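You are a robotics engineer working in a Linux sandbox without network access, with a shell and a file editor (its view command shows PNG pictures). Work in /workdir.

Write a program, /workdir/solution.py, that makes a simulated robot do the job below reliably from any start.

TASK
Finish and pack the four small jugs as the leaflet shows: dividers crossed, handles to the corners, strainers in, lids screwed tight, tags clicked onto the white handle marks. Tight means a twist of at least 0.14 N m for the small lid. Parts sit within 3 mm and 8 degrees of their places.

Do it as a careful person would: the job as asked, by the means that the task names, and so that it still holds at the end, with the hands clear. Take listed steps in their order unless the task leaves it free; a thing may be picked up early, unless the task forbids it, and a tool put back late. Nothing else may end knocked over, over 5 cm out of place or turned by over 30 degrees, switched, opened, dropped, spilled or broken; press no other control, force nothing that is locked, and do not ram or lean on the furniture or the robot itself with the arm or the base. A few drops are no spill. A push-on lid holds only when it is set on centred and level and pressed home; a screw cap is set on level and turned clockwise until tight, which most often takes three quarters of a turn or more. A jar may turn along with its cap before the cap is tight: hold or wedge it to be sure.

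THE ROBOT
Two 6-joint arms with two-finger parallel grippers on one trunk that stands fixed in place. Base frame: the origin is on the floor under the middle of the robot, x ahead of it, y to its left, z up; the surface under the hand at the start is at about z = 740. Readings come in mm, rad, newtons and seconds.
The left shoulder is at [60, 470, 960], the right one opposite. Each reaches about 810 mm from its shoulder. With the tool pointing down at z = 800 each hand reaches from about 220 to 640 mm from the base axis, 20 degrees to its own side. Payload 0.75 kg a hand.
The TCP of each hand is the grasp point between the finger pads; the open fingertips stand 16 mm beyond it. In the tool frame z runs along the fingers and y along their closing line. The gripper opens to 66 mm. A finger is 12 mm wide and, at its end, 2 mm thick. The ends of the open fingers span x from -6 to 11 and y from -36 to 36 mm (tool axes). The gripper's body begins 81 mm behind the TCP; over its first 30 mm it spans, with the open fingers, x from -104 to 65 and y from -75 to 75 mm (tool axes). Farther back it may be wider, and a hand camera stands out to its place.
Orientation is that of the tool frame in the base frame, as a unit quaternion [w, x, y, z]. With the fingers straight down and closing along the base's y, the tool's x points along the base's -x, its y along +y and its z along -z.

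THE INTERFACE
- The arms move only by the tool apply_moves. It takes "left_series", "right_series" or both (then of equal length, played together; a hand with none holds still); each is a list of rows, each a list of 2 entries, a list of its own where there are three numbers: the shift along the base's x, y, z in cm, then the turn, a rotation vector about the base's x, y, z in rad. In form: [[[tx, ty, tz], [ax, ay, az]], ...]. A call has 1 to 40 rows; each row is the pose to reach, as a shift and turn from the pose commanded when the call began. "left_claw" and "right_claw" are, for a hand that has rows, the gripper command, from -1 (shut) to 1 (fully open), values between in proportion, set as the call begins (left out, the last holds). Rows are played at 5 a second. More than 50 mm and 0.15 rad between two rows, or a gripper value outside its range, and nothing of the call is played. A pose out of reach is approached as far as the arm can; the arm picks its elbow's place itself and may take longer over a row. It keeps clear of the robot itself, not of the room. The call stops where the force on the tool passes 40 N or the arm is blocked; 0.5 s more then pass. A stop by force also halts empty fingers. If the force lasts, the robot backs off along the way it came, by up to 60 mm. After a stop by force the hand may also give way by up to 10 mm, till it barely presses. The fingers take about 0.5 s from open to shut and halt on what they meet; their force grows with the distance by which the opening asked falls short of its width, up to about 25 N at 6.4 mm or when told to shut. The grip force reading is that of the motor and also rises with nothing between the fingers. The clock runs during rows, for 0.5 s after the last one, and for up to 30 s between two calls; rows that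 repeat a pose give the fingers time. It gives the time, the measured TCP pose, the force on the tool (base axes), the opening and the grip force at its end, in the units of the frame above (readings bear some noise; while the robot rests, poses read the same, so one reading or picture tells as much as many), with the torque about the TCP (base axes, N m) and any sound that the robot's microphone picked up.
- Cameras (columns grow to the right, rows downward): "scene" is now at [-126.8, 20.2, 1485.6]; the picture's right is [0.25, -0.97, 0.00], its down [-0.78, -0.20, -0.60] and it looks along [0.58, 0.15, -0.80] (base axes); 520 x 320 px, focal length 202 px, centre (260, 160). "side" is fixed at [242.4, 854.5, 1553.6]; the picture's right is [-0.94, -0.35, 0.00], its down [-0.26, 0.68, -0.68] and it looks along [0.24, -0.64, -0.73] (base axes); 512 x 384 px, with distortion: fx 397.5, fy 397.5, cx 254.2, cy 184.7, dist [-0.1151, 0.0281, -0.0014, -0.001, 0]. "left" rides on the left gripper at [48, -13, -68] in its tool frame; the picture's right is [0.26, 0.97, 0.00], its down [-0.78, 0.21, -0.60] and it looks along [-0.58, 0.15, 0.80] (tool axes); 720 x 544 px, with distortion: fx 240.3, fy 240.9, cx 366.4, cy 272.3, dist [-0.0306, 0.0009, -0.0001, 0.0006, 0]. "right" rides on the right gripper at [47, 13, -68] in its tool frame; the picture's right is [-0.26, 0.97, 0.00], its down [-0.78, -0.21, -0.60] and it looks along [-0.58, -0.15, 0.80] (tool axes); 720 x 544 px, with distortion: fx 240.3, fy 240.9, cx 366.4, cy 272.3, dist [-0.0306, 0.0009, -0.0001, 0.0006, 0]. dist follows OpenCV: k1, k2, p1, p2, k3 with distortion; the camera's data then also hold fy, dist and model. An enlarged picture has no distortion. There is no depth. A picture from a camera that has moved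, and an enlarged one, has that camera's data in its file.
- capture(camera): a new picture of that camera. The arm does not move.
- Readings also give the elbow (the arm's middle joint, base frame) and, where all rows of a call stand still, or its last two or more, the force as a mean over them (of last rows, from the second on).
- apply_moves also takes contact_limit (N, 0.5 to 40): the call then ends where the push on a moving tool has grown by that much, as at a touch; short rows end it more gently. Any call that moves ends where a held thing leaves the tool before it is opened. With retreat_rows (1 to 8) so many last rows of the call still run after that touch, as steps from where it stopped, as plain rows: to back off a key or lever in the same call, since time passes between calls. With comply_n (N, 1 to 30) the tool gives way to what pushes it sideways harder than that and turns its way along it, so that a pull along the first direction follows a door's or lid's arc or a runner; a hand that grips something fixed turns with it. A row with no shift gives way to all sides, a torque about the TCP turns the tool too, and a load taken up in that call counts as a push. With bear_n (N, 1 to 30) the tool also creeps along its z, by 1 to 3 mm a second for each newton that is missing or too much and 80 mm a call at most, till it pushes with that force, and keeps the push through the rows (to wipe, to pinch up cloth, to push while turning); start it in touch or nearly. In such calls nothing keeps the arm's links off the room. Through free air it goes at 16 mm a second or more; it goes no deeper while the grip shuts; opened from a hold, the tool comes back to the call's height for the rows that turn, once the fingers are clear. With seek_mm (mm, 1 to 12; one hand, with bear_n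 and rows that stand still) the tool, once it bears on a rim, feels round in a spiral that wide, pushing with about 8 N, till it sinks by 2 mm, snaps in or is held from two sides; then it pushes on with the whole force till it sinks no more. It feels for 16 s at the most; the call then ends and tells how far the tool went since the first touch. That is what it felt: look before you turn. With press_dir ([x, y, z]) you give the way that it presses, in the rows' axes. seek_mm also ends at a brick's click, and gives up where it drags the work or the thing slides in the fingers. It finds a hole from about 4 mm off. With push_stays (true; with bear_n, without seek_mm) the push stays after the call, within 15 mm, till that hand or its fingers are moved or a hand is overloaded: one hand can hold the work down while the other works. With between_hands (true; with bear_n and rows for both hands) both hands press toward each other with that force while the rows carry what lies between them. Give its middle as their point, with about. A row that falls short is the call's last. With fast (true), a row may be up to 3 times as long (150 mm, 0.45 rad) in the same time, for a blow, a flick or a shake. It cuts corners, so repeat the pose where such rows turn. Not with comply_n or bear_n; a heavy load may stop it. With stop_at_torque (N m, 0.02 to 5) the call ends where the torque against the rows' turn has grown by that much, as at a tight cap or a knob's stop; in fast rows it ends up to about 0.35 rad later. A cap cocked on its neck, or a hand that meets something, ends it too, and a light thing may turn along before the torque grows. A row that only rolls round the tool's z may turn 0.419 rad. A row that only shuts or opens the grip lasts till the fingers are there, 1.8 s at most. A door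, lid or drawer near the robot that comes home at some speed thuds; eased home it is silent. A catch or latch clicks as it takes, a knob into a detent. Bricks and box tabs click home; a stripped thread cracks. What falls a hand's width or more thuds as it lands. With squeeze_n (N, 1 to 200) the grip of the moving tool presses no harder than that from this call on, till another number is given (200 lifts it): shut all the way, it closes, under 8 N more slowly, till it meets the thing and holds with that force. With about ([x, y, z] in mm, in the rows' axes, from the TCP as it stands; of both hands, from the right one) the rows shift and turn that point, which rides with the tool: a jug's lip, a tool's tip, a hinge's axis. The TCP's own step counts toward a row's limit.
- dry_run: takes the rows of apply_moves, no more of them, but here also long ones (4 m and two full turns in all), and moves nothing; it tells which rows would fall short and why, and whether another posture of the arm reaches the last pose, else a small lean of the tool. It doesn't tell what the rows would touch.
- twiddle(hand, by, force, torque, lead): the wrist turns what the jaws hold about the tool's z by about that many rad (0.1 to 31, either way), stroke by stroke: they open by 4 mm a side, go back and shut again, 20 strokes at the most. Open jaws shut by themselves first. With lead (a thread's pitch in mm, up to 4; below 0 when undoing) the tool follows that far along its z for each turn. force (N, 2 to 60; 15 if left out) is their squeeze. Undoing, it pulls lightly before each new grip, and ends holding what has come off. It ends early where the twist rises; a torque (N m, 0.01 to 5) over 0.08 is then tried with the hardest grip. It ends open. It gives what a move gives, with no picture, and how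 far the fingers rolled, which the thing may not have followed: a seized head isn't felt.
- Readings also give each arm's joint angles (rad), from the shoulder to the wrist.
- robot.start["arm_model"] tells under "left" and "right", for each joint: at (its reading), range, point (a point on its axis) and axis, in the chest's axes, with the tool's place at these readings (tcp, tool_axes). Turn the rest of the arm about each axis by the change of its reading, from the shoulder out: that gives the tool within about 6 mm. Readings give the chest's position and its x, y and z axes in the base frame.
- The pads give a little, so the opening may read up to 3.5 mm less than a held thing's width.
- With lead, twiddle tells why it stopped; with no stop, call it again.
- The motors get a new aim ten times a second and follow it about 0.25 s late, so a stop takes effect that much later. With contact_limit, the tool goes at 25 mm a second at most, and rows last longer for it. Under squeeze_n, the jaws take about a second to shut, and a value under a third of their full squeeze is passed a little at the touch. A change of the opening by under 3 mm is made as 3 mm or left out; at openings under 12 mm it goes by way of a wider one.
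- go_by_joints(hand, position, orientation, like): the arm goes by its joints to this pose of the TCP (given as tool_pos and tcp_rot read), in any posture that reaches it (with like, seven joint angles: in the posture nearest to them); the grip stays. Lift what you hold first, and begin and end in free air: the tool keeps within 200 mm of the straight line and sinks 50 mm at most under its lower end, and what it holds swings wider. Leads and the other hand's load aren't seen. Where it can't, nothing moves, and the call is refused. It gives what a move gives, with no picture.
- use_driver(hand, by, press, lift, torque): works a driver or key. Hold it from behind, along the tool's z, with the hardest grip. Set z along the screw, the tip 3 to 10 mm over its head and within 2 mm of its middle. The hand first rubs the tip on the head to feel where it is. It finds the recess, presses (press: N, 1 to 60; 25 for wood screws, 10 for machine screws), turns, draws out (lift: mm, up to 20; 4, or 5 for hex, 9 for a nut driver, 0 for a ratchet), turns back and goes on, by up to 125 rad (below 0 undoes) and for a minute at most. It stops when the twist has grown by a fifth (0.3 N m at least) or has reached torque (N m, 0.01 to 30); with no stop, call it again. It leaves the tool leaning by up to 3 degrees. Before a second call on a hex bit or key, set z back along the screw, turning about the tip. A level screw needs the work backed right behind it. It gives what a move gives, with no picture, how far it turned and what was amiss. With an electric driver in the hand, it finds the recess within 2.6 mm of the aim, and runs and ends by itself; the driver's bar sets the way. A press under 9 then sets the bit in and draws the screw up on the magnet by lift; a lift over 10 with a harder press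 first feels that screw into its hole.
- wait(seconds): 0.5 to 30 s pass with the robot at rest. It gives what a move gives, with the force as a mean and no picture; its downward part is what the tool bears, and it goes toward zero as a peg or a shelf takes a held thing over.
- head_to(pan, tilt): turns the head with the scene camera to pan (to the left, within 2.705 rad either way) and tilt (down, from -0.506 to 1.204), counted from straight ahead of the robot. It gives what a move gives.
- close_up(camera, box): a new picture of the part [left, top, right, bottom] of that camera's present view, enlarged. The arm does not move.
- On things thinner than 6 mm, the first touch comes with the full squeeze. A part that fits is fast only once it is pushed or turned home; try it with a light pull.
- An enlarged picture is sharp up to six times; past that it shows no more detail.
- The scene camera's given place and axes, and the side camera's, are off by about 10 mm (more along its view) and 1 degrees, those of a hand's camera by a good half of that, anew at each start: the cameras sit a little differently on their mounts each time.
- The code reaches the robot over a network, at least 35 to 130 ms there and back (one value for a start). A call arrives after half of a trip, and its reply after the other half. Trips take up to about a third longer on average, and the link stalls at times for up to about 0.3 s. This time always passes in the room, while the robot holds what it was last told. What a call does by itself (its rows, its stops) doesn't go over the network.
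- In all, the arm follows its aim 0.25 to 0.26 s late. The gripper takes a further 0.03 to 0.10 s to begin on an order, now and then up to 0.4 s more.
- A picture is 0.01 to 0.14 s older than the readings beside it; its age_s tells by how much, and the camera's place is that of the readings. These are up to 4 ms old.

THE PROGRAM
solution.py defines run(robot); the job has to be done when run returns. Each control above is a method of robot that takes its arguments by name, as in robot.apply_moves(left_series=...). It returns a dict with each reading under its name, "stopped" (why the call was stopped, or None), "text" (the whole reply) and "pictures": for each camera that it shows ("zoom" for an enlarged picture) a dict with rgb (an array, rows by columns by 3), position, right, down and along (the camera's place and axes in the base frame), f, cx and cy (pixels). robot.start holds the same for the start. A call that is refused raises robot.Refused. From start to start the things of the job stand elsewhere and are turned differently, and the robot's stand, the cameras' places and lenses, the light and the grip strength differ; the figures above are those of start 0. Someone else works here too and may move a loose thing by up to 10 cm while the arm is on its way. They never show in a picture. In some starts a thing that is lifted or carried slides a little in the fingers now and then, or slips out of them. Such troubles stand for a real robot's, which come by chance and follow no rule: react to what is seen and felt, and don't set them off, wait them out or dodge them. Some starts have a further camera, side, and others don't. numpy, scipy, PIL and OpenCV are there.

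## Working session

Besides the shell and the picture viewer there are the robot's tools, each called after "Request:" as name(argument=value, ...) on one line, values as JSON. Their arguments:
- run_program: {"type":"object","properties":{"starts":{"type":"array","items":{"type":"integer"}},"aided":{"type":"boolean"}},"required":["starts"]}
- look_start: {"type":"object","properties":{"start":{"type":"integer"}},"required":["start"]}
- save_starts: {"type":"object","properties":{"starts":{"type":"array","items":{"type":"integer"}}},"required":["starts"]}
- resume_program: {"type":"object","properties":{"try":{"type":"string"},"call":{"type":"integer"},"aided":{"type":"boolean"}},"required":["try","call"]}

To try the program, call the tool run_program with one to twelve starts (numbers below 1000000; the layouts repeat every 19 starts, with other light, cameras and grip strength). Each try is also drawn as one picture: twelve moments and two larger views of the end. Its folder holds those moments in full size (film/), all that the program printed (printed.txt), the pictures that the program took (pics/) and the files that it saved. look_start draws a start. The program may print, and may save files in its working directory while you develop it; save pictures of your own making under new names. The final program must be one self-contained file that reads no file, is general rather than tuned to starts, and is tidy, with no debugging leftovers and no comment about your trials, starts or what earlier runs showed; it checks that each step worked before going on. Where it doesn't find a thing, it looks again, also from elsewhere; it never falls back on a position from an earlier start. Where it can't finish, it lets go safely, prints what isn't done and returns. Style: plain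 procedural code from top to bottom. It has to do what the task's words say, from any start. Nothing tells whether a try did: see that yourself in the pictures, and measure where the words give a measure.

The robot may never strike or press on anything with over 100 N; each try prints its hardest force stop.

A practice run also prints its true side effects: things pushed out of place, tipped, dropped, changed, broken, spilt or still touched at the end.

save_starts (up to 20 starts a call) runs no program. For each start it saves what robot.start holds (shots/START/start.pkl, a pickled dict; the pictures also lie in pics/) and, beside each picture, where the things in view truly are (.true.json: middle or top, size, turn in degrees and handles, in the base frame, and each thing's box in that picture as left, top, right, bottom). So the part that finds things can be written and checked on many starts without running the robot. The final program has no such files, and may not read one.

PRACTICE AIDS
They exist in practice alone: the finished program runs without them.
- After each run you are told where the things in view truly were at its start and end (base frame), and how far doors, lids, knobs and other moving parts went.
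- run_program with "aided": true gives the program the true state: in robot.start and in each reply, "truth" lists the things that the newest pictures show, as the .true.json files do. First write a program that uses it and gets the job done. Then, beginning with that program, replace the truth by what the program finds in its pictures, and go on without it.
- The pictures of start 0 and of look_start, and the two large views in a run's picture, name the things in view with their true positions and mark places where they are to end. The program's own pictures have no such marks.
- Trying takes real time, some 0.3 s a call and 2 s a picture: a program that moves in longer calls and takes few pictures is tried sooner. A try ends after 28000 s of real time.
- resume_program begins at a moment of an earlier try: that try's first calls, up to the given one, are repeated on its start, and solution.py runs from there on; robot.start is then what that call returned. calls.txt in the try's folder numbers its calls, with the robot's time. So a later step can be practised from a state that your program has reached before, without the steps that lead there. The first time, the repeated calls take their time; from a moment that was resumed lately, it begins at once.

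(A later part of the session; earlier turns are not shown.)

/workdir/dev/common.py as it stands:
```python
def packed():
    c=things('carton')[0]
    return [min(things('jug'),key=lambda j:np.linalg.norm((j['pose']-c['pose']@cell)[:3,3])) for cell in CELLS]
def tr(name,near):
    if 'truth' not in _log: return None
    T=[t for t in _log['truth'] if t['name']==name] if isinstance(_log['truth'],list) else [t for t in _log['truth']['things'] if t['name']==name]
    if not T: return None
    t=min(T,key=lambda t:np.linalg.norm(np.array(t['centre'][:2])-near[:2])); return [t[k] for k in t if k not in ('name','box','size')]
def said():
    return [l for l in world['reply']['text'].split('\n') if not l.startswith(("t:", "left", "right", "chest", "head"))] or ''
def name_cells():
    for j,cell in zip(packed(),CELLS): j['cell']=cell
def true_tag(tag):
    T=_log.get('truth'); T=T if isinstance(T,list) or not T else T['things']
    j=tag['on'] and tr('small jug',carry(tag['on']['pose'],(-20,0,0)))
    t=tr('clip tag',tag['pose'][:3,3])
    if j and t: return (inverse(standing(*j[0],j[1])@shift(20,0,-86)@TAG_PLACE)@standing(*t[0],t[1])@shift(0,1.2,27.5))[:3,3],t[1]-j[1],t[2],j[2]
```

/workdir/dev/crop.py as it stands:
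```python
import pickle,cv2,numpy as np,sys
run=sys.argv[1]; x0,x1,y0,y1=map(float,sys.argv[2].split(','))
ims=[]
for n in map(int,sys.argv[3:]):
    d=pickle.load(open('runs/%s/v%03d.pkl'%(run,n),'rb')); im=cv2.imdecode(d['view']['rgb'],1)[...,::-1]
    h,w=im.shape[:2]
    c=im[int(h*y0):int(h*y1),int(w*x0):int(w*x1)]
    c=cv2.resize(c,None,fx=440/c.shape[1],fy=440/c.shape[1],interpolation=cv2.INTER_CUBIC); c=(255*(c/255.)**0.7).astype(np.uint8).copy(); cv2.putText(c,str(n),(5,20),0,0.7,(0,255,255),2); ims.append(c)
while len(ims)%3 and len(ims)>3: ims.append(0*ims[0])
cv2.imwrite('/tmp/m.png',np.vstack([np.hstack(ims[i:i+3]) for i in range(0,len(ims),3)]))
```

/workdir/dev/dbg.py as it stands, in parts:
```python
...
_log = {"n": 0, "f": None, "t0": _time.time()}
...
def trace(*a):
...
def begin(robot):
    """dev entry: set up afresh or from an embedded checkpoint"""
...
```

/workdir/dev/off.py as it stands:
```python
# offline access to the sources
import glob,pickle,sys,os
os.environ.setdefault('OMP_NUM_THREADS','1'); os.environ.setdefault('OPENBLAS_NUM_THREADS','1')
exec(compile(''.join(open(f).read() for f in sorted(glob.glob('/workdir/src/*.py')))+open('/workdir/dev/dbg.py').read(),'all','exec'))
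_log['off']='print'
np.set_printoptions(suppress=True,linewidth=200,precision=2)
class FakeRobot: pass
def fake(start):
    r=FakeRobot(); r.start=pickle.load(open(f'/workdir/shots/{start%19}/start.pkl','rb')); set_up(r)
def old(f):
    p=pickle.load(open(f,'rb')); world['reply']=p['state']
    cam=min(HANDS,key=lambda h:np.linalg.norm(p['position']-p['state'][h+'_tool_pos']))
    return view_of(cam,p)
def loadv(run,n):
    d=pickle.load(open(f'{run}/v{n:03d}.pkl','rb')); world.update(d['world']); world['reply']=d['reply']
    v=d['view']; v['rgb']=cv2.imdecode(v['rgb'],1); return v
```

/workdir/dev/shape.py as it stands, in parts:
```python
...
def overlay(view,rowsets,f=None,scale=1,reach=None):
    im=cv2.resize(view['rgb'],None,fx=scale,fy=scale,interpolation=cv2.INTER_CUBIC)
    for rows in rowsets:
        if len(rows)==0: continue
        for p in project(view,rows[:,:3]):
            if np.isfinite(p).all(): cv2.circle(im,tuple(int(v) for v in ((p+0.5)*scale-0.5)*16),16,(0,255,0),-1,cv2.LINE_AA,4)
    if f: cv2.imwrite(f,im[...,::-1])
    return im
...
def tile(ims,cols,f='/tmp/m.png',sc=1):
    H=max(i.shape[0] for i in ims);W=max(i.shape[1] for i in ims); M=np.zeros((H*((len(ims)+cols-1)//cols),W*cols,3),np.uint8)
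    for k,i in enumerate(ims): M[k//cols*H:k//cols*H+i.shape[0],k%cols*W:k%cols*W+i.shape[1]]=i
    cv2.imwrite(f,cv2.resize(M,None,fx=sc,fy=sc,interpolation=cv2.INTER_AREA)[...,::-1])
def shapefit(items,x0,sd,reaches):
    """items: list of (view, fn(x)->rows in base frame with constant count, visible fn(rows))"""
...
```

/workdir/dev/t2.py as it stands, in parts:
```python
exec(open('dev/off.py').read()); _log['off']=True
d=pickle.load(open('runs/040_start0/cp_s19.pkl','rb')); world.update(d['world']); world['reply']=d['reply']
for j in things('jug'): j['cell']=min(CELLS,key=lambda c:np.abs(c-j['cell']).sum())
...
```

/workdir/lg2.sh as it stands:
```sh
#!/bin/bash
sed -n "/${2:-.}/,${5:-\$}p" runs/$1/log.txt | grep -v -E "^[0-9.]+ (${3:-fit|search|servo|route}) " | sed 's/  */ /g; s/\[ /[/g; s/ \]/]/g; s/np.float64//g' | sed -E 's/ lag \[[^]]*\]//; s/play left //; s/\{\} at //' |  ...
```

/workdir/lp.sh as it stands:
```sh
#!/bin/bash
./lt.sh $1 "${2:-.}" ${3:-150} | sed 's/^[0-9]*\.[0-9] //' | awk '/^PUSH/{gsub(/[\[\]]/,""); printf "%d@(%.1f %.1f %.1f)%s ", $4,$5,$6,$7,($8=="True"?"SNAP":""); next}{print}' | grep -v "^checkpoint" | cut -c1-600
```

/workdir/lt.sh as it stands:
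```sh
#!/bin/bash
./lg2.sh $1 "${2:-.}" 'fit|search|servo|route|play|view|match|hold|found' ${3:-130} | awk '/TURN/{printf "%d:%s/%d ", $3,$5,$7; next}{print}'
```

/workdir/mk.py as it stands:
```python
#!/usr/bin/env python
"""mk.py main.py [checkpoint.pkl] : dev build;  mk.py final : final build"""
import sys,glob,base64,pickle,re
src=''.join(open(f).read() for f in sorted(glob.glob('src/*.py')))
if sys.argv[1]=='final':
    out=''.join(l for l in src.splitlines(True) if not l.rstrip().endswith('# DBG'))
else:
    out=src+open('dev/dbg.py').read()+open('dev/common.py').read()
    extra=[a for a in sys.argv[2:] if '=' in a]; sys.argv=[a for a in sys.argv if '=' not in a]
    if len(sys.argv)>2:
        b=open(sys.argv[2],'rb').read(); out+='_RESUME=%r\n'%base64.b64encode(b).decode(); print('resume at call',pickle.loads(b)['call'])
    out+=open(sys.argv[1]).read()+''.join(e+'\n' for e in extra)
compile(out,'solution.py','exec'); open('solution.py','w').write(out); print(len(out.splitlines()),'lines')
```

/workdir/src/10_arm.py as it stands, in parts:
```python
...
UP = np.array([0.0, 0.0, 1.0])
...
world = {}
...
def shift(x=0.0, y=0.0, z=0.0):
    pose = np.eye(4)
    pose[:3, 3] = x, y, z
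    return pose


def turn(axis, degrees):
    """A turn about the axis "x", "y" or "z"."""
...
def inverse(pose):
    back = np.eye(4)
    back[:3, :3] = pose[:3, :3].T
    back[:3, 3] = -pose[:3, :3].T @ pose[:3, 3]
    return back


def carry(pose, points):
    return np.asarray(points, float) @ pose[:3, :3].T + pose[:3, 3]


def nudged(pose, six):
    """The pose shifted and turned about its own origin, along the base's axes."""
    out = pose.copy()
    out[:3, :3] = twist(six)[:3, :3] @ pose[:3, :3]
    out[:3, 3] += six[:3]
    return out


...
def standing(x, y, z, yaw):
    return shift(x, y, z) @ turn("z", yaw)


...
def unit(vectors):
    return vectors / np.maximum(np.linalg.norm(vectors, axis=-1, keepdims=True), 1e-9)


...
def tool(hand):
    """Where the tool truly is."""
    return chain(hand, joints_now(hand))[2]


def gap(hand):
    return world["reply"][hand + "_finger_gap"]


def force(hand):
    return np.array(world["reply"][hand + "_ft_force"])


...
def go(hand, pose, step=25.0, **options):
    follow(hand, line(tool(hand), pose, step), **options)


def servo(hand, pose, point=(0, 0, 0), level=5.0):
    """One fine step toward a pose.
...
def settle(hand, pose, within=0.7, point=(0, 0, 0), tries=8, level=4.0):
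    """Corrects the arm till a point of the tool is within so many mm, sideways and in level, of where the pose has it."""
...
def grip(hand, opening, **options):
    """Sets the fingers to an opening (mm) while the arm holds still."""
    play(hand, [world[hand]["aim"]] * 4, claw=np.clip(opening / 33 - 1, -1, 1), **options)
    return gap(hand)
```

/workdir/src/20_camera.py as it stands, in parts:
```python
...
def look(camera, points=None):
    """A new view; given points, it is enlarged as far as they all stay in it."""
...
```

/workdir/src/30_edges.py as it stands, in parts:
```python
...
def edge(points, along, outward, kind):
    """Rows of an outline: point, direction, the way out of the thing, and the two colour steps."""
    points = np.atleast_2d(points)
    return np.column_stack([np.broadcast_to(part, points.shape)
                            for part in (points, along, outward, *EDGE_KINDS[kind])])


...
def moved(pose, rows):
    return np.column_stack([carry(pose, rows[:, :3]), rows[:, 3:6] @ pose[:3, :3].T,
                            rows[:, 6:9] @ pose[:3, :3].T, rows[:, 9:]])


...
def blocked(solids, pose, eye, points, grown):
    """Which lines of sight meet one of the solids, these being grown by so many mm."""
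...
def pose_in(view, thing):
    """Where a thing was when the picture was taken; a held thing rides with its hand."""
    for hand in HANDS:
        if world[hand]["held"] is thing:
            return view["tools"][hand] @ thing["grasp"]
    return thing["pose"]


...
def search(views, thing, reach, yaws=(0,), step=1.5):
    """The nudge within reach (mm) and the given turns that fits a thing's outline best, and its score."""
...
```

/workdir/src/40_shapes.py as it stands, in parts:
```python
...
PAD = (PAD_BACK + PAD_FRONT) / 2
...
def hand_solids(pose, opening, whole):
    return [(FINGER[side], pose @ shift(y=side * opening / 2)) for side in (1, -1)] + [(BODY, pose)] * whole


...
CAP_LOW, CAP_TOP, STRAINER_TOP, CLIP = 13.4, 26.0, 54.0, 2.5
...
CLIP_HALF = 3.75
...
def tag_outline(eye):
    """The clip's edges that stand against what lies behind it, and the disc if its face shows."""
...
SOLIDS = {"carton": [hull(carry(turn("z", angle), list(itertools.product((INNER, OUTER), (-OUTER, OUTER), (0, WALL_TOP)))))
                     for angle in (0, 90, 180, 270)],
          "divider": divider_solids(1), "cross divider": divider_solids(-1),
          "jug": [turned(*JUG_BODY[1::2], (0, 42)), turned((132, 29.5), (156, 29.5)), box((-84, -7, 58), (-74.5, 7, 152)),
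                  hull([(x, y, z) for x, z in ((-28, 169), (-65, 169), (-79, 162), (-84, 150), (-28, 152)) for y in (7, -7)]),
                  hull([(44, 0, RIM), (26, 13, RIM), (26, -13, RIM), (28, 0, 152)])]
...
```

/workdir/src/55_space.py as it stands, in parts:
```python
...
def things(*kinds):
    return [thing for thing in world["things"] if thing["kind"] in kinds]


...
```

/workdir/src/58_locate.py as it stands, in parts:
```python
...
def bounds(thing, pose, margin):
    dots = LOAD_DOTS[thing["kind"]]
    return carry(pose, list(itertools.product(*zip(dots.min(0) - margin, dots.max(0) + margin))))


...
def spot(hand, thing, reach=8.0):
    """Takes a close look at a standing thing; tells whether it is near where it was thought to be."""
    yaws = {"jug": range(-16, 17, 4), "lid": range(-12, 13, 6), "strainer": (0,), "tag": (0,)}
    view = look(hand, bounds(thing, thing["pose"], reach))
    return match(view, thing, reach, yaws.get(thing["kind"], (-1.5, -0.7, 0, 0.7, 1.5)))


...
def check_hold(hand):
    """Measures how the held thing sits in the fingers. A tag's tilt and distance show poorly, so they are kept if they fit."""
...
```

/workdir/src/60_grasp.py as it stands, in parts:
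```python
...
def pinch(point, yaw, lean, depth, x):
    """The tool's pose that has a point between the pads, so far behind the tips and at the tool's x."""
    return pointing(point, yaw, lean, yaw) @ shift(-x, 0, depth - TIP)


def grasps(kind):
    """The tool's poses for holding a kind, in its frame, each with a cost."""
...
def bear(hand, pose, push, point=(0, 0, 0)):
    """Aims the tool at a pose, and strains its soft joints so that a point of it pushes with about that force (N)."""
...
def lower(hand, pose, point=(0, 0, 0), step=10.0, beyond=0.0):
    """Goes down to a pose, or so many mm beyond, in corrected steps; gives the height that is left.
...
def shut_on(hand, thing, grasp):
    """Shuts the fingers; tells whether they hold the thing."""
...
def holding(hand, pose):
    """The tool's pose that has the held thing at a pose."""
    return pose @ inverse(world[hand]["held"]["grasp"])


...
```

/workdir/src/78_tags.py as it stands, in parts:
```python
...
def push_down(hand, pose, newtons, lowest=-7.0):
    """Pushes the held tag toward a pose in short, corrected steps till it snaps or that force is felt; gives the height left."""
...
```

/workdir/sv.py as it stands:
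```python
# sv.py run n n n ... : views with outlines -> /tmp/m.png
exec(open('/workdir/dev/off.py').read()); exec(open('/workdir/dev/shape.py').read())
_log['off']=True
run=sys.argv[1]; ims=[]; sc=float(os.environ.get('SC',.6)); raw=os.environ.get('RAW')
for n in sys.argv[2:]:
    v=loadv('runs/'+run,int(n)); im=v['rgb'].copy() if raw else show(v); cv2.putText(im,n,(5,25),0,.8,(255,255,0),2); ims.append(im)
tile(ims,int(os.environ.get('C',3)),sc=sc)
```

```bash
cd /workdir; cat > dev/v2cp.py <<'EOF'
"""v2cp.py RUN view : checkpoint from a saved view -> /tmp/cp.pkl"""
import pickle,sys,glob
run,n=sys.argv[1],int(sys.argv[2])
d=pickle.load(open('runs/%s/v%03d.pkl'%(run,n),'rb'))
calls=[int(l.split()[0]) for l in open('runs/%s/calls.txt'%run) if 'close_up' in l or 'capture' in l]
last=max(int(f[-7:-4]) for f in glob.glob('runs/%s/v[0-9]*.pkl'%run))
call=calls[len(calls)-1-(last-n)]
pickle.dump({'world':d['world'],'call':call,'n':n,'reply':d['reply']},open('/tmp/cp.pkl','wb')); print(call)
EOF
python dev/v2cp.py 042_start0 178
cat > dev/t_rail.py <<'EOF'
def tt(label,look_=True):
    if look_: look('right',bounds(TG,TG['pose'],10))
    trace('X',label,'h',(inverse(PL)@TG['pose'])[:3,3],'F',force('right'),'gap',gap('right'),tr('clip tag',TG['pose'][:3,3]))
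def run(robot):
    global TG,PL
    begin(robot); TG=tag=world['right']['held']; rail=things('rail')[0]; PL=rail['pose']@standing(-74,0,CLIP,180)
    top=tag['grasp'][:3,3]; legs=carry(tag['grasp'],(0,0,-12)); tt('start')
    def here(): return shift(z=(tag['pose']-PL)[2,3])@PL
    for name,m in (('yaw+',turn('z',4)),('yaw-',turn('z',-4)),('yaw0',np.eye(4))):
        for k in range(2): bear('right',holding('right',here()@m),-8*UP,top)
        tt(name)
    grip('right',0,squeeze_n=8); tt('sq8')
    for k in range(3): bear('right',holding('right',here()),-8*UP,top)
    tt('sq8 push')
    grip('right',0,squeeze_n=3); tt('sq3')
    for k in range(3): bear('right',holding('right',here()),-6*UP,top)
    tt('sq3 push')
    bear('right',tool('right'),0*UP,top)
    grip('right',22,squeeze_n=200); tt('open22')
    grip('right',30); tt('open30')
EOF
python mk.py dev/t_rail.py /tmp/cp.pkl
```

```text
827
resume at call 827
2266 lines
```

Request:
resume_program(try="042_start0", call=827, aided=true)

```text
start 0: the program ran to its end; ended at 1156 s after 27 calls; force stops 0; side effects: none; picture: runs/044_start0/film.png
truly, at the start (base frame, mm): display carton middle [489.0, 194.0, 790.0], turned -90.0 degrees; card divider middle [535.0, -90.0, 785.0], turned -90.0 degrees; card divider middle [618.0, -72.0, 785.0], turned -99.0 degrees; small jug middle [383.0, 412.0, 826.0], turned -2.0 degrees; tea strainer middle [404.0, 26.0, 767.0], turned -86.0 degrees; small jug middle [353.0, 533.0, 826.0], turned -5.0 degrees; tea strainer middle [407.0, -57.0, 767.0], turned -103.0 degrees; small jug middle [566.0, 418.0, 826.0], turned 19.0 degrees; tea strainer middle [412.0, -131.0, 767.0], turned -92.0 degrees; small jug middle [632.0, 583.0, 826.0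], turned -9.0 degrees; tea strainer middle [515.0, -258.0, 767.0], turned -88.0 degrees; small lid middle [311.0, 36.0, 756.0], turned 38.0 degrees; clip tag middle [460.0, -14.0, 780.0], turned -90.0 degrees; small lid middle [311.0, -52.0, 756.0], turned 32.0 degrees; clip tag middle [460.0, -68.0, 780.0], turned -90.0 degrees; small lid middle [312.0, -141.0, 756.0], turned 43.0 degrees
truly, at the end (base frame, mm): display carton middle [485.0, 193.0, 790.0], turned -91.0 degrees; card divider middle [486.0, 192.0, 789.0], turned -91.0 degrees; card divider middle [487.0, 193.0, 789.0], turned -1.0 degrees; small jug middle [551.0, 121.0, 830.0], turned 135.0 degrees; tea strainer middle [537.0, 136.0, 876.0], turned -158.0 degrees; small jug middle [417.0, 127.0, 830.0], turned 40.0 degrees; small jug middle [553.0, 261.0, 830.0], turned -134.0 degrees; small jug middle [419.0, 262.0, 830.0], turned -48.0 degrees; small lid middle [427.0, 135.0, 920.0], turned 40.0 degrees; clip tag middle [398.0, 286.0, 889.0], turned -49.0 degrees; small lid middle [544.0, 252.0, 920.0], turned -134.0 degrees; clip tag middle [460.0, -19.0, 786.0], turned 90.0 degrees; small lid middle [428.0, 253.0, 920.0], turned -47.0 degrees; clip tag middle [460.0, -122.0, 780.0], turned -90.0 degrees; small lid middle [311.0, -277.0, 756.0], turned 32.0 degrees; clip tag middle [460.0, -176.0, 780.0], turned -90.0 degrees
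```

```bash
cd /workdir; grep -a " X " runs/044_start0/log.txt | cut -c1-170; python dev/crop.py 044_start0 .28,.78,.15,.7 179 182 184 186 187 188
```

```text
1136.1 X start h [1.28 0.22 8.1 ] F [7.1 7.3 2.8] gap 18.60 [[460.0, -18.0, 790.0], 89.0, 2, [762.0, 817.0]]
1138.3 X yaw+ h [0.78 0.14 7.65] F [-5.7 -6.7  4.1] gap 18.60 [[460.0, -18.0, 789.0], 92.0, 1, [761.0, 817.0]]
1140.5 X yaw- h [1.08 0.31 6.52] F [4.7 4.  6.5] gap 18.60 [[460.0, -18.0, 788.0], 88.0, 1, [760.0, 816.0]]
1142.6 X yaw0 h [0.64 0.43 5.98] F [1.6 2.2 5.4] gap 18.60 [[460.0, -18.0, 787.0], 90.0, 1, [760.0, 815.0]]
1144.0 X sq8 h [0.59 0.48 5.75] F [0.6 1.3 5.1] gap 19.10 [[460.0, -18.0, 787.0], 90.0, 1, [760.0, 815.0]]
1147.0 X sq8 push h [0.43 0.2  4.99] F [3.5 2.5 6.6] gap 19.10 [[460.0, -18.0, 787.0], 90.0, 0, [759.0, 814.0]]
1148.4 X sq3 h [-1.09  0.5   1.36] F [ 1.  -1.9  3.7] gap 19.10 [[460.0, -19.0, 786.0], 90.0, 0, [759.0, 814.0]]
1151.3 X sq3 push h [-0.53  0.19 -0.09] F [2.6 1.9 5.7] gap 19.10 [[460.0, -19.0, 786.0], 90.0, 0, [758.0, 814.0]]
1153.9 X open22 h [1.53 1.83 1.02] F [-8.4 -8.7 -0.3] gap 22.30 [[460.0, -19.0, 786.0], 90.0, 1, [758.0, 814.0]]
1155.5 X open30 h [2.4  2.55 1.37] F [-5.  -4.9  0.1] gap 30.10 [[460.0, -19.0, 786.0], 90.0, 1, [758.0, 814.0]]
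```

View /tmp/m.png

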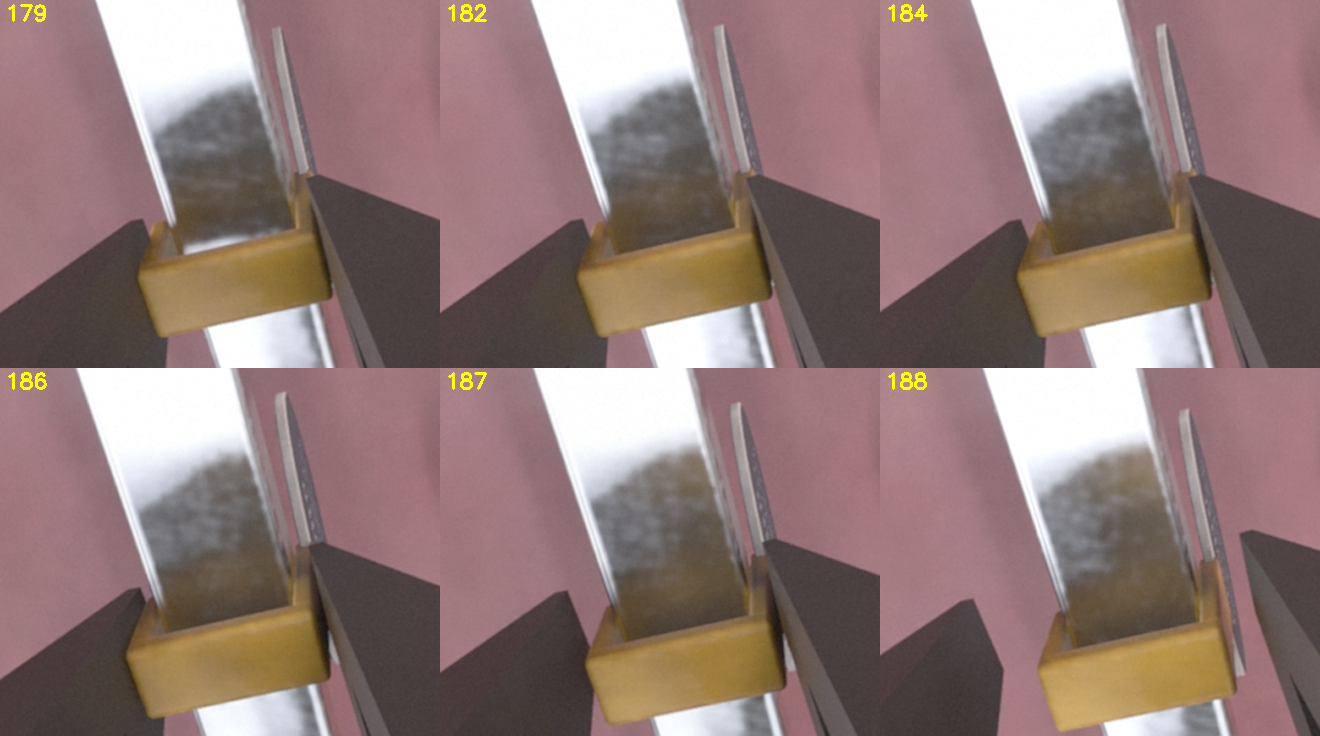

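```bash
cd /workdir; for r in runs/03[3-9]_start0 runs/04[0-1]_start0; do grep -a -A3 "AT tag" $r/log.txt 2>/dev/null| grep -a "AT tag\|play" | sed 's/.*AT tag/AT/; s/.*F \[/F [/; s/M \[.*\]//' | tr '\n' ' ' | sed 's/AT/\nAT/g' | cut -c1-170; done
```

```text
AT [-0.98  1.58  0.09  0.33  0.23 -0.13] F [-2.1, 2.0, 1.2]  gap 20.50 25.10  F [1.9, -2.2, -3.6]  gap 18.40 25.00  

AT [ 0.87 -0.55 -0.86  0.31  0.18 -0.15] F [5.4, -5.2, 4.2]  gap 20.20 24.90  F [0.9, -1.1, -3.4]  gap 18.40 25.00  

AT [-1.2   2.52  0.24  0.47  0.22 -0.12] F [5.5, -4.6, 0.2]  gap 20.50 24.50  F [1.0, -1.4, -4.7]  gap 18.40 25.40  

AT [-0.74 -0.3   0.48 -0.22  0.38 -0.05] F [9.1, -8.9, 6.8]  gap 20.00 25.10  F [3.4, -5.3, -4.8]  gap 19.10 25.60  

AT [-3.33  3.68 -4.37  0.66  0.68 -0.05] F [5.2, -6.3, -2.6]  gap 34.00 0.00  F [9.0, -9.6, -1.0]  gap 34.00 0.10  
AT [ 0.07 -0.44  0.3   0.06 -0.02 -0.42] F [3.9, -3.1, 1.5]  gap 20.50 25.00  F [2.2, -1.5, -4.3]  gap 18.60 24.80  
AT [ 0.63  0.78 -2.75 -0.13  0.09  0.18] F [-7.4, 7.2, 2.4]  gap 20.50 24.80  F [1.2, -0.4, -4.1]  gap 18.40 25.00  
AT [ 0.9   0.47  1.04  0.06 -0.26  0.16] F [-2.7, -1.4, 4.4]  gap 20.50 25.10  F [-0.8, -0.9, -5.5]  gap 18.20 24.90  

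AT [ 0.13 -0.16 -0.17  0.18 -0.03  0.05] F [-8.9, -11.3, 1.8]  gap 20.50 24.90  F [0.7, -0.3, -5.2]  gap 19.60 25.00  
AT [-1.63  0.23 -2.54  0.27  0.21 -0.01] F [-8.5, 9.6, 2.3]  gap 19.30 25.10  F [2.3, -3.1, -5.0]  gap 19.30 24.60  
AT [-0.54 -0.23  0.5   0.14 -0.05 -0.24] F [-1.0, -1.3, 4.0]  gap 20.50 24.30  F [-0.6, -1.0, -4.1]  gap 18.20 25.00  
AT [-1.13  1.23 -3.68  0.07  0.07  0.03] F [-3.4, 3.9, -3.6]  gap 34.30 0.00  F [-2.2, 2.1, 1.3]  gap 34.30 0.10  
AT [-1.22  1.33 -1.87  0.27  0.13 -0.1 ] F [12.8, -13.1, 1.0]  gap 17.20 25.30  F [1.4, -1.7, -3.2]  gap 16.80 25.20  
```

```bash
cd /workdir; python dev/v2cp.py 042_start0 172
cat > dev/t_rail.py <<'EOF'
def tt(label):
    look('right',bounds(TG,TG['pose'],10))
    trace('X',label,'h',(inverse(PL)@TG['pose'])[:3,3],'F',force('right'),'gap',gap('right'),tr('clip tag',TG['pose'][:3,3]))
def run(robot):
    global TG,PL
    begin(robot); hand='right'; rail=things('rail')[0]
    TG=thing=tag=min(things('tag'),key=lambda t:abs(t['pose'][1,3]+70)); spot(hand,tag)
    grasp=pinch((0,0,-5),0,8,4,PAD); grasp=min((g for g,_ in grasps('tag')),key=lambda g:np.abs(g[:3,:3]-(inverse(tag['pose'])@tool(hand))[:3,:3]).sum())
    sunk=9; PL=tag['pose']
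    servo(hand, shift(z=sunk + 10) @ thing["pose"] @ grasp); settle(hand, shift(z=sunk + 7) @ thing["pose"] @ grasp, 1.3); lower(hand, thing["pose"] @ grasp)
    grip(hand,0,squeeze_n=5); grip(hand,0); tt('shut 5')
    shut_on(hand,tag,grasp); go(hand,shift(z=28)@tool(hand),8); tt('lifted')
    for sq in (5,9,14):
        grip(hand,0,squeeze_n=sq); grip(hand,0); check_hold(hand); tt('squeeze %d'%sq)
        def posed(h,a): return PL@shift(0,-a,h)
        legs=carry(tag['grasp'],(0,0,-14))
        servo(hand, holding(hand, posed(22, 1)), legs); settle(hand, holding(hand, posed(17, -1)), 0.9, legs, 4)
        push_down(hand,posed(0,-0.5),10,-1); tt('pushed')
        go(hand,shift(z=28-(tag['pose']-PL)[2,3])@tool(hand),8); tt('lifted')
EOF
python mk.py dev/t_rail.py /tmp/cp.pkl
```

```text
796
resume at call 796
2265 lines
```

Request:
resume_program(try="042_start0", call=796, aided=true)

```text
start 0: the program ran to its end; ended at 1142 s after 47 calls; force stops 0; side effects: fin tag is still touched; picture: runs/045_start0/film.png
truly, at the start (base frame, mm): display carton middle [489.0, 194.0, 790.0], turned -90.0 degrees; card divider middle [535.0, -90.0, 785.0], turned -90.0 degrees; card divider middle [618.0, -72.0, 785.0], turned -99.0 degrees; small jug middle [383.0, 412.0, 826.0], turned -2.0 degrees; tea strainer middle [404.0, 26.0, 767.0], turned -86.0 degrees; small jug middle [353.0, 533.0, 826.0], turned -5.0 degrees; tea strainer middle [407.0, -57.0, 767.0], turned -103.0 degrees; small jug middle [566.0, 418.0, 826.0], turned 19.0 degrees; tea strainer middle [412.0, -131.0, 767.0], turned -92.0 degrees; small jug middle [632.0, 583.0, 826.0], turned -9.0 degrees; tea strainer middle [515.0, -258.0, 767.0], turned -88.0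 degrees; small lid middle [311.0, 36.0, 756.0], turned 38.0 degrees; clip tag middle [460.0, -14.0, 780.0], turned -90.0 degrees; small lid middle [311.0, -52.0, 756.0], turned 32.0 degrees; clip tag middle [460.0, -68.0, 780.0], turned -90.0 degrees; small lid middle [312.0, -141.0, 756.0], turned 43.0 degrees
truly, at the end (base frame, mm): display carton middle [485.0, 193.0, 790.0], turned -91.0 degrees; card divider middle [486.0, 192.0, 789.0], turned -91.0 degrees; card divider middle [487.0, 193.0, 789.0], turned -1.0 degrees; small jug middle [551.0, 121.0, 830.0], turned 135.0 degrees; tea strainer middle [537.0, 136.0, 876.0], turned -158.0 degrees; small jug middle [417.0, 127.0, 830.0], turned 40.0 degrees; small jug middle [553.0, 261.0, 830.0], turned -134.0 degrees; small jug middle [419.0, 262.0, 830.0], turned -48.0 degrees; small lid middle [427.0, 135.0, 920.0], turned 40.0 degrees; clip tag middle [398.0, 286.0, 889.0], turned -49.0 degrees; small lid middle [544.0, 252.0, 920.0], turned -134.0 degrees; clip tag middle [461.0, -71.0, 817.0], turned -89.0 degrees; small lid middle [428.0, 253.0, 920.0], turned -47.0 degrees; clip tag middle [460.0, -122.0, 780.0], turned -90.0 degrees; small lid middle [311.0, -277.0, 756.0], turned 32.0 degrees; clip tag middle [460.0, -176.0, 780.0], turned -90.0 degrees
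```

```bash
cd /workdir; ./lp.sh 045_start0 . 170
```

```text
X shut 5 h [0. 0. 0.] F [-4.8 -4.7 1.2] gap 20.90 [[460.0, -69.0, 781.0], -90.0, 0, [753.0, 808.0]]
X lifted h [-3.22 2.45 33.68] F [0. -1. -4.4] gap 20.90 [[461.0, -66.0, 814.0], -90.0, 1, [786.0, 842.0]]
X squeeze 5 h [-2.49 1.85 34.61] F [-1.2 1.5 -4.9] gap 20.90 [[461.0, -65.0, 815.0], -90.0, 1, [787.0, 843.0]]
0@(-0.5 -0.1 17.1)SNAP X pushed h [-1.14 0.99 21.88] F [-12.8 -13.1 -0.2] gap 20.90 [[460.0, -68.0, 803.0], -89.0, 2, [775.0, 831.0]]
X lifted h [-5.08 3.33 41.66] F [-11. -11.4 -2.2] gap 21.20 [[462.0, -64.0, 822.0], -90.0, 2, [794.0, 850.0]]
X squeeze 9 h [-6.31 3.11 39.66] F [1.1 1.5 -0.1] gap 20.90 [[462.0, -62.0, 821.0], -90.0, 2, [793.0, 848.0]]
-2@(0.5 0.9 9.8)SNAP X pushed h [1.87 0.47 6.81] F [-6.5 -5.5 -1.6] gap 20.90 [[459.0, -70.0, 788.0], -89.0, 3, [760.0, 816.0]]
X lifted h [-0.54 1.26 31.95] F [-1.6 -2.3 -4.2] gap 20.90 [[461.0, -68.0, 814.0], -89.0, 2, [786.0, 842.0]]
X squeeze 14 h [-1.23 1.79 37.02] F [-1.9 -2.3 -3.6] gap 20.70 [[461.0, -67.0, 818.0], -89.0, 2, [790.0, 846.0]]
-1@(1.1 -0.4 10.4)SNAP X pushed h [3.71 0.05 5.46] F [12. 13.6 -1.2] gap 20.70 [[459.0, -72.0, 786.0], -89.0, 3, [758.0, 815.0]]
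X lifted h [2.12 1.68 36.62] F [-4.7 -4.9 -3.] gap 20.70 [[461.0, -71.0, 817.0], -89.0, 2, [789.0, 846.0]]
```

```bash
cd /workdir; ./lg2.sh 045_start0 . 'fit|search|route|servo|play|PUSH|X' 100 | head -12; SC=0.9 python sv.py 045_start0 173 175; cat dev/truecam.py | head -50
```

```text
1101.3 view 173 right
1101.3 match tag [455.15 -70.78 808.94] -90.42 0.01 by [-0.8 -1.03 0. -0. -0.01 -0.28] found 0.72 0.
1109.6 view 174 right
1112.6 view 175 right
1115.4 view 176 right
1115.4 hold tag pose [457.02 -68.31 843.56] -91.18 tilt 2.20 found 0.67
1115.4 view 177 right
1120.1 view 178 right
1121.2 view 179 right
1123.9 view 180 right
1123.9 hold tag pose [458.3 -64.5 848.61] -90.46 tilt 1.58 found 0.74
1123.9 view 181 right
exec(open('/workdir/dev/off.py').read()); exec(open('/workdir/dev/shape.py').read())
_log['off']=True
def truths():
    T=world['reply'].get('truth') or []
    return T if isinstance(T,list) else T['things']
NAME={'jug':('small jug',(-20,0,86)),'carton':('display carton',(0,0,50)),'tag':('clip tag',(0,0,-27.5)),'lid':('small lid',(-7.2,0,16)),'strainer':('tea strainer',(0,0,27)),'divider':('card divider',(0,0,45)),'cross divider':('card divider',(0,0,45))}
def truepose(t,T):
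    if t['kind'] not in NAME: return None
    nm,c=NAME[t['kind']]; mine=carry(t['pose'],c)
    C=[x for x in T if x['name']==nm and np.linalg.norm(np.array(x['centre'])-mine)<14 and ('divider' not in nm or abs(wrapped(x['yaw']-yaw_of(t['pose']),180))<20)]
    if not C: return None
    x=C[0]; yaw=yaw_of(t['pose'])+wrapped(x['yaw']-yaw_of(t['pose']),180 if 'divider' in nm else 90 if t['kind']=='carton' else 360)
    return standing(*x['centre'],yaw)@shift(*-np.array(c,float)),x['tilt']
def camfit(v,kinds=('jug','carton','divider','cross divider')):
    T=truths(); rows=[]
    for t in things(*kinds):
        p=truepose(t,T)
        if p and p[1] in (0,180) and not holder(t):
            r=drawn(v,t,t['pose']); rows.append(moved(p[0],r))
    rows=np.concatenate(rows); C=v['pose']
    def fn(x): return moved(C@inverse(nudged(C,x)),rows)
    x,sd=shapefit([(v,fn,lambda r,x:np.ones(len(r),bool),range(6))],np.zeros(6),[5,5,5,1,1,1],[14,14,10,8,6,4,3,3,2,2])
    return x,sd
```

View /tmp/m.png

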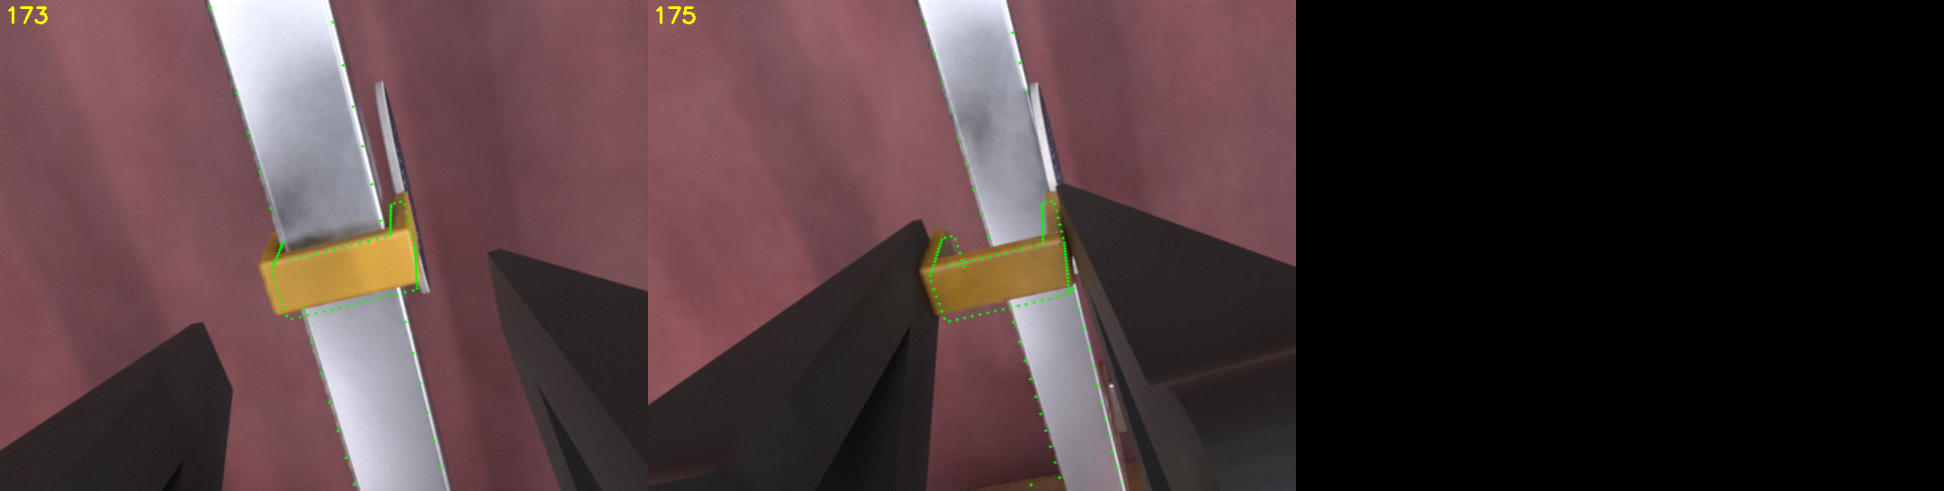

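```bash
cd /workdir; cat dev/shape.py; sed -n 1,30p dev/off.py
```

```text
from scipy.optimize import least_squares
def overlay(view,rowsets,f=None,scale=1,reach=None):
    im=cv2.resize(view['rgb'],None,fx=scale,fy=scale,interpolation=cv2.INTER_CUBIC)
    for rows in rowsets:
        if len(rows)==0: continue
        for p in project(view,rows[:,:3]):
            if np.isfinite(p).all(): cv2.circle(im,tuple(int(v) for v in ((p+0.5)*scale-0.5)*16),16,(0,255,0),-1,cv2.LINE_AA,4)
    if f: cv2.imwrite(f,im[...,::-1])
    return im
def show(view,things=None,f=None,scale=1):
    return overlay(view,[moved(pose_in(view,t),drawn(view,t,pose_in(view,t))) for t in (things or world['things'])],f,scale)
def tile(ims,cols,f='/tmp/m.png',sc=1):
    H=max(i.shape[0] for i in ims);W=max(i.shape[1] for i in ims); M=np.zeros((H*((len(ims)+cols-1)//cols),W*cols,3),np.uint8)
    for k,i in enumerate(ims): M[k//cols*H:k//cols*H+i.shape[0],k%cols*W:k%cols*W+i.shape[1]]=i
    cv2.imwrite(f,cv2.resize(M,None,fx=sc,fy=sc,interpolation=cv2.INTER_AREA)[...,::-1])
def shapefit(items,x0,sd,reaches):
    """items: list of (view, fn(x)->rows in base frame with constant count, visible fn(rows))"""
    x=np.array(x0,float); sd=np.array(sd,float)
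    for reach in reaches:
        A=np.diag(sd**-2); b=-(x-x0)/sd**2; tot=[]
        for view,fn,vis,idx in items:
            rows=fn(x); ok=vis(rows,x); r=rows[ok]
            if len(r)<3: continue
            px,ac,off,sure=nearest_edges(view,r,reach); J=np.zeros((len(r),len(x)))
            for k in idx:
                d=x.copy(); d[k]+=sd[k]*1e-3; J[:,k]=((project(view,fn(d)[ok][:,:3])-px)*ac).sum(1)/(sd[k]*1e-3)
            w=sure/(1+(off/(0.5*reach))**2)**2; A+=J.T*w@J; b+=J.T@(w*off); tot+=list(off[sure>0.2])
        x+=np.linalg.solve(A,b)
    print('n',len(tot),'mad px',1.48*np.median(np.abs(tot))); return x,np.sqrt(np.diag(np.linalg.inv(A)))
def warp(view,pose,axes,lo,hi,at,ppm,grid=10):
    """picture on the plane of the thing's frame spanned by two axes (a right, b up), third coordinate = at"""
    a,b=axes; c=3-a-b; W=int((hi[0]-lo[0])*ppm); H=int((hi[1]-lo[1])*ppm)
    P=np.zeros((H,W,3)); P[...,a]=lo[0]+np.arange(W)/ppm; P[...,b]=(hi[1]-np.arange(H)/ppm)[:,None]; P[...,c]=at
    im=cv2.remap(view['rgb'],np.nan_to_num(project(view,carry(pose,P)),nan=-9).astype(np.float32),None,cv2.INTER_CUBIC); im=(255*(im/255.)**.7).astype(np.uint8); o=im.copy()
    for x in np.arange(np.ceil(lo[0]/grid)*grid,hi[0],grid): cv2.line(o,(int((x-lo[0])*ppm),0),(int((x-lo[0])*ppm),H),(0,255,0))
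    for y in np.arange(np.ceil(lo[1]/grid)*grid,hi[1],grid): cv2.line(o,(0,int((hi[1]-y)*ppm)),(W,int((hi[1]-y)*ppm)),(0,255,0))
    im=cv2.addWeighted(im,.7,o,.3,0)
    for x in np.arange(np.ceil(lo[0]/grid)*grid,hi[0],grid): cv2.putText(im,'%d'%x,(int((x-lo[0])*ppm)-8,H-3),0,.35,(255,255,0))
    for y in np.arange(np.ceil(lo[1]/grid)*grid,hi[1],grid): cv2.putText(im,'%d'%y,(0,int((hi[1]-y)*ppm)+4),0,.35,(255,255,0))
    return im
def jugpose(x,y,yaw): return standing(x,y,740,yaw)@shift(20)
# offline access to the sources
import glob,pickle,sys,os
os.environ.setdefault('OMP_NUM_THREADS','1'); os.environ.setdefault('OPENBLAS_NUM_THREADS','1')
exec(compile(''.join(open(f).read() for f in sorted(glob.glob('/workdir/src/*.py')))+open('/workdir/dev/dbg.py').read(),'all','exec'))
_log['off']='print'
np.set_printoptions(suppress=True,linewidth=200,precision=2)
class FakeRobot: pass
def fake(start):
    r=FakeRobot(); r.start=pickle.load(open(f'/workdir/shots/{start%19}/start.pkl','rb')); set_up(r)
def old(f):
    p=pickle.load(open(f,'rb')); world['reply']=p['state']
    cam=min(HANDS,key=lambda h:np.linalg.norm(p['position']-p['state'][h+'_tool_pos']))
    return view_of(cam,p)
def loadv(run,n):
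    d=pickle.load(open(f'{run}/v{n:03d}.pkl','rb')); world.update(d['world']); world['reply']=d['reply']
    v=d['view']; v['rgb']=cv2.imdecode(v['rgb'],1); return v
```

```bash
cd /workdir; cat > dev/tagshape.py <<'EOF'
exec(open('/workdir/dev/off.py').read()); exec(open('/workdir/dev/shape.py').read())
_log['off']=True
import re
V=[('045_start0',173),('045_start0',176),('045_start0',180),('042_start0',171)]
L=open('runs/040_start0/log.txt').read().split('\n'); last=[]
for l in L:
    m=re.search(r' view (\d+) left',l)
    if m: last.append(int(m.group(1)))
    if 'AT tag' in l and ('040_start0',last[-1]) not in V: V+=[('040_start0',last[-1])]
print(V)
def prof(x):
    global CLIP_PROFILE,CLIP_HALF
    o,i,ch,s,l,t=x[:6]; CLIP_HALF=ch
    CLIP_PROFILE=np.array([(o,0),(o,-s),(i,-s),(i,-t),(-i,-t),(-i,-l),(-o,-l),(-o,0)]); globals()['CLIP']=t
def seg(start,end,outward,kind,spacing):
    start,end=np.array(start,float),np.array(end,float); n=9
    return edge(start+np.outer((np.arange(n)+0.5)/n,end-start),unit(end-start),outward,kind)
segment=seg
x0=[10.5,8.3,4.05,15,21,2.5]; sd=[0.01,1,1,2,2,0.01]; items=[]; keepv=[]
for k,(r,n) in enumerate(V):
    v=loadv('runs/'+r,n); h=world[v['camera']]['held']
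    tag=h or min(things('tag'),key=lambda t:np.linalg.norm((t['pose']-v['tools'][v['camera']])[:3,3])); P=pose_in(v,tag)
    eye=carry(inverse(P),v['pose'][:3,3]); idx=list(range(6))+list(range(len(x0),len(x0)+6))
    def fn(x,P=P,eye=eye,o=len(x0)): prof(x); return moved(nudged(P,x[o:o+6]),tag_outline(eye))
    prof(x0); rows=moved(P,tag_outline(eye))
    ok=np.ones(len(rows),bool)
    for solids,place in hand_solids(v['tools'][v['camera']],v['gaps'][v['camera']],False): ok&=~blocked(solids,place,v['pose'][:3,3],rows[:,:3],0.0)
    if not h: ok&=~blocked(SOLIDS['rail'],P@shift(z=-2.5),v['pose'][:3,3],rows[:,:3],0)
    items.append((v,fn,lambda r,x,ok=ok:ok,idx)); x0+=[0]*6; sd+=[4,4,4]+([2,2,2] if h else [.7,.7,2]); keepv.append(P)
x,s=shapefit(items,x0,sd,[14,14,10,8,6,4,3,3,2,2]); print(x[:6],s[:6])
for k,P in enumerate(keepv): print(V[k],P[:3,3],x[6+6*k:12+6*k],s[6+6*k:9+6*k])
tile([overlay(v,[fn(x)[vis(0,0)]])[80:400,200:560] for v,fn,vis,_ in items],4)
EOF
python dev/tagshape.py
```

```text
[('045_start0', 173), ('045_start0', 176), ('045_start0', 180), ('042_start0', 171), ('040_start0', 162), ('040_start0', 172), ('040_start0', 206)]
n 421 mad px 0.31208598673343657
[10.5   8.43  3.87 15.11 20.34  2.5 ] [0.01 0.05 0.02 0.21 0.24 0.01]
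('045_start0', 173) [455.95 -69.75 808.94] [ 0.39 -1.01 -0.25  0.05 -0.16 -0.39] [0.11 0.14 0.42]
('045_start0', 176) [457.74 -67.21 844.04] [ 0.41 -0.59 -1.52 -0.2   0.35 -0.21] [0.12 0.17 0.36]
('045_start0', 180) [458.31 -64.49 849.21] [ 1.26  0.32 -1.38 -1.19  2.3  -0.2 ] [0.12 0.17 0.37]
('042_start0', 171) [458. -70. 808.] [-0.92 -0.1   0.72 -0.23 -0.18 -0.45] [0.15 0.18 0.75]
('040_start0', 162) [457.86 -15.95 810.35] [-1.55  0.4   0.92 -0.06 -0.17  0.61] [0.1  0.5  0.57]
('040_start0', 172) [454.75 -70.27 810.28] [ 1.36 -0.53  0.32 -0.32  0.3   0.91] [0.11 0.48 0.31]
('040_start0', 206) [389.74 112.78 918.92] [ 4.27  4.11 -6.17 -0.03  0.5  -1.75] [0.24 0.23 0.35]
```

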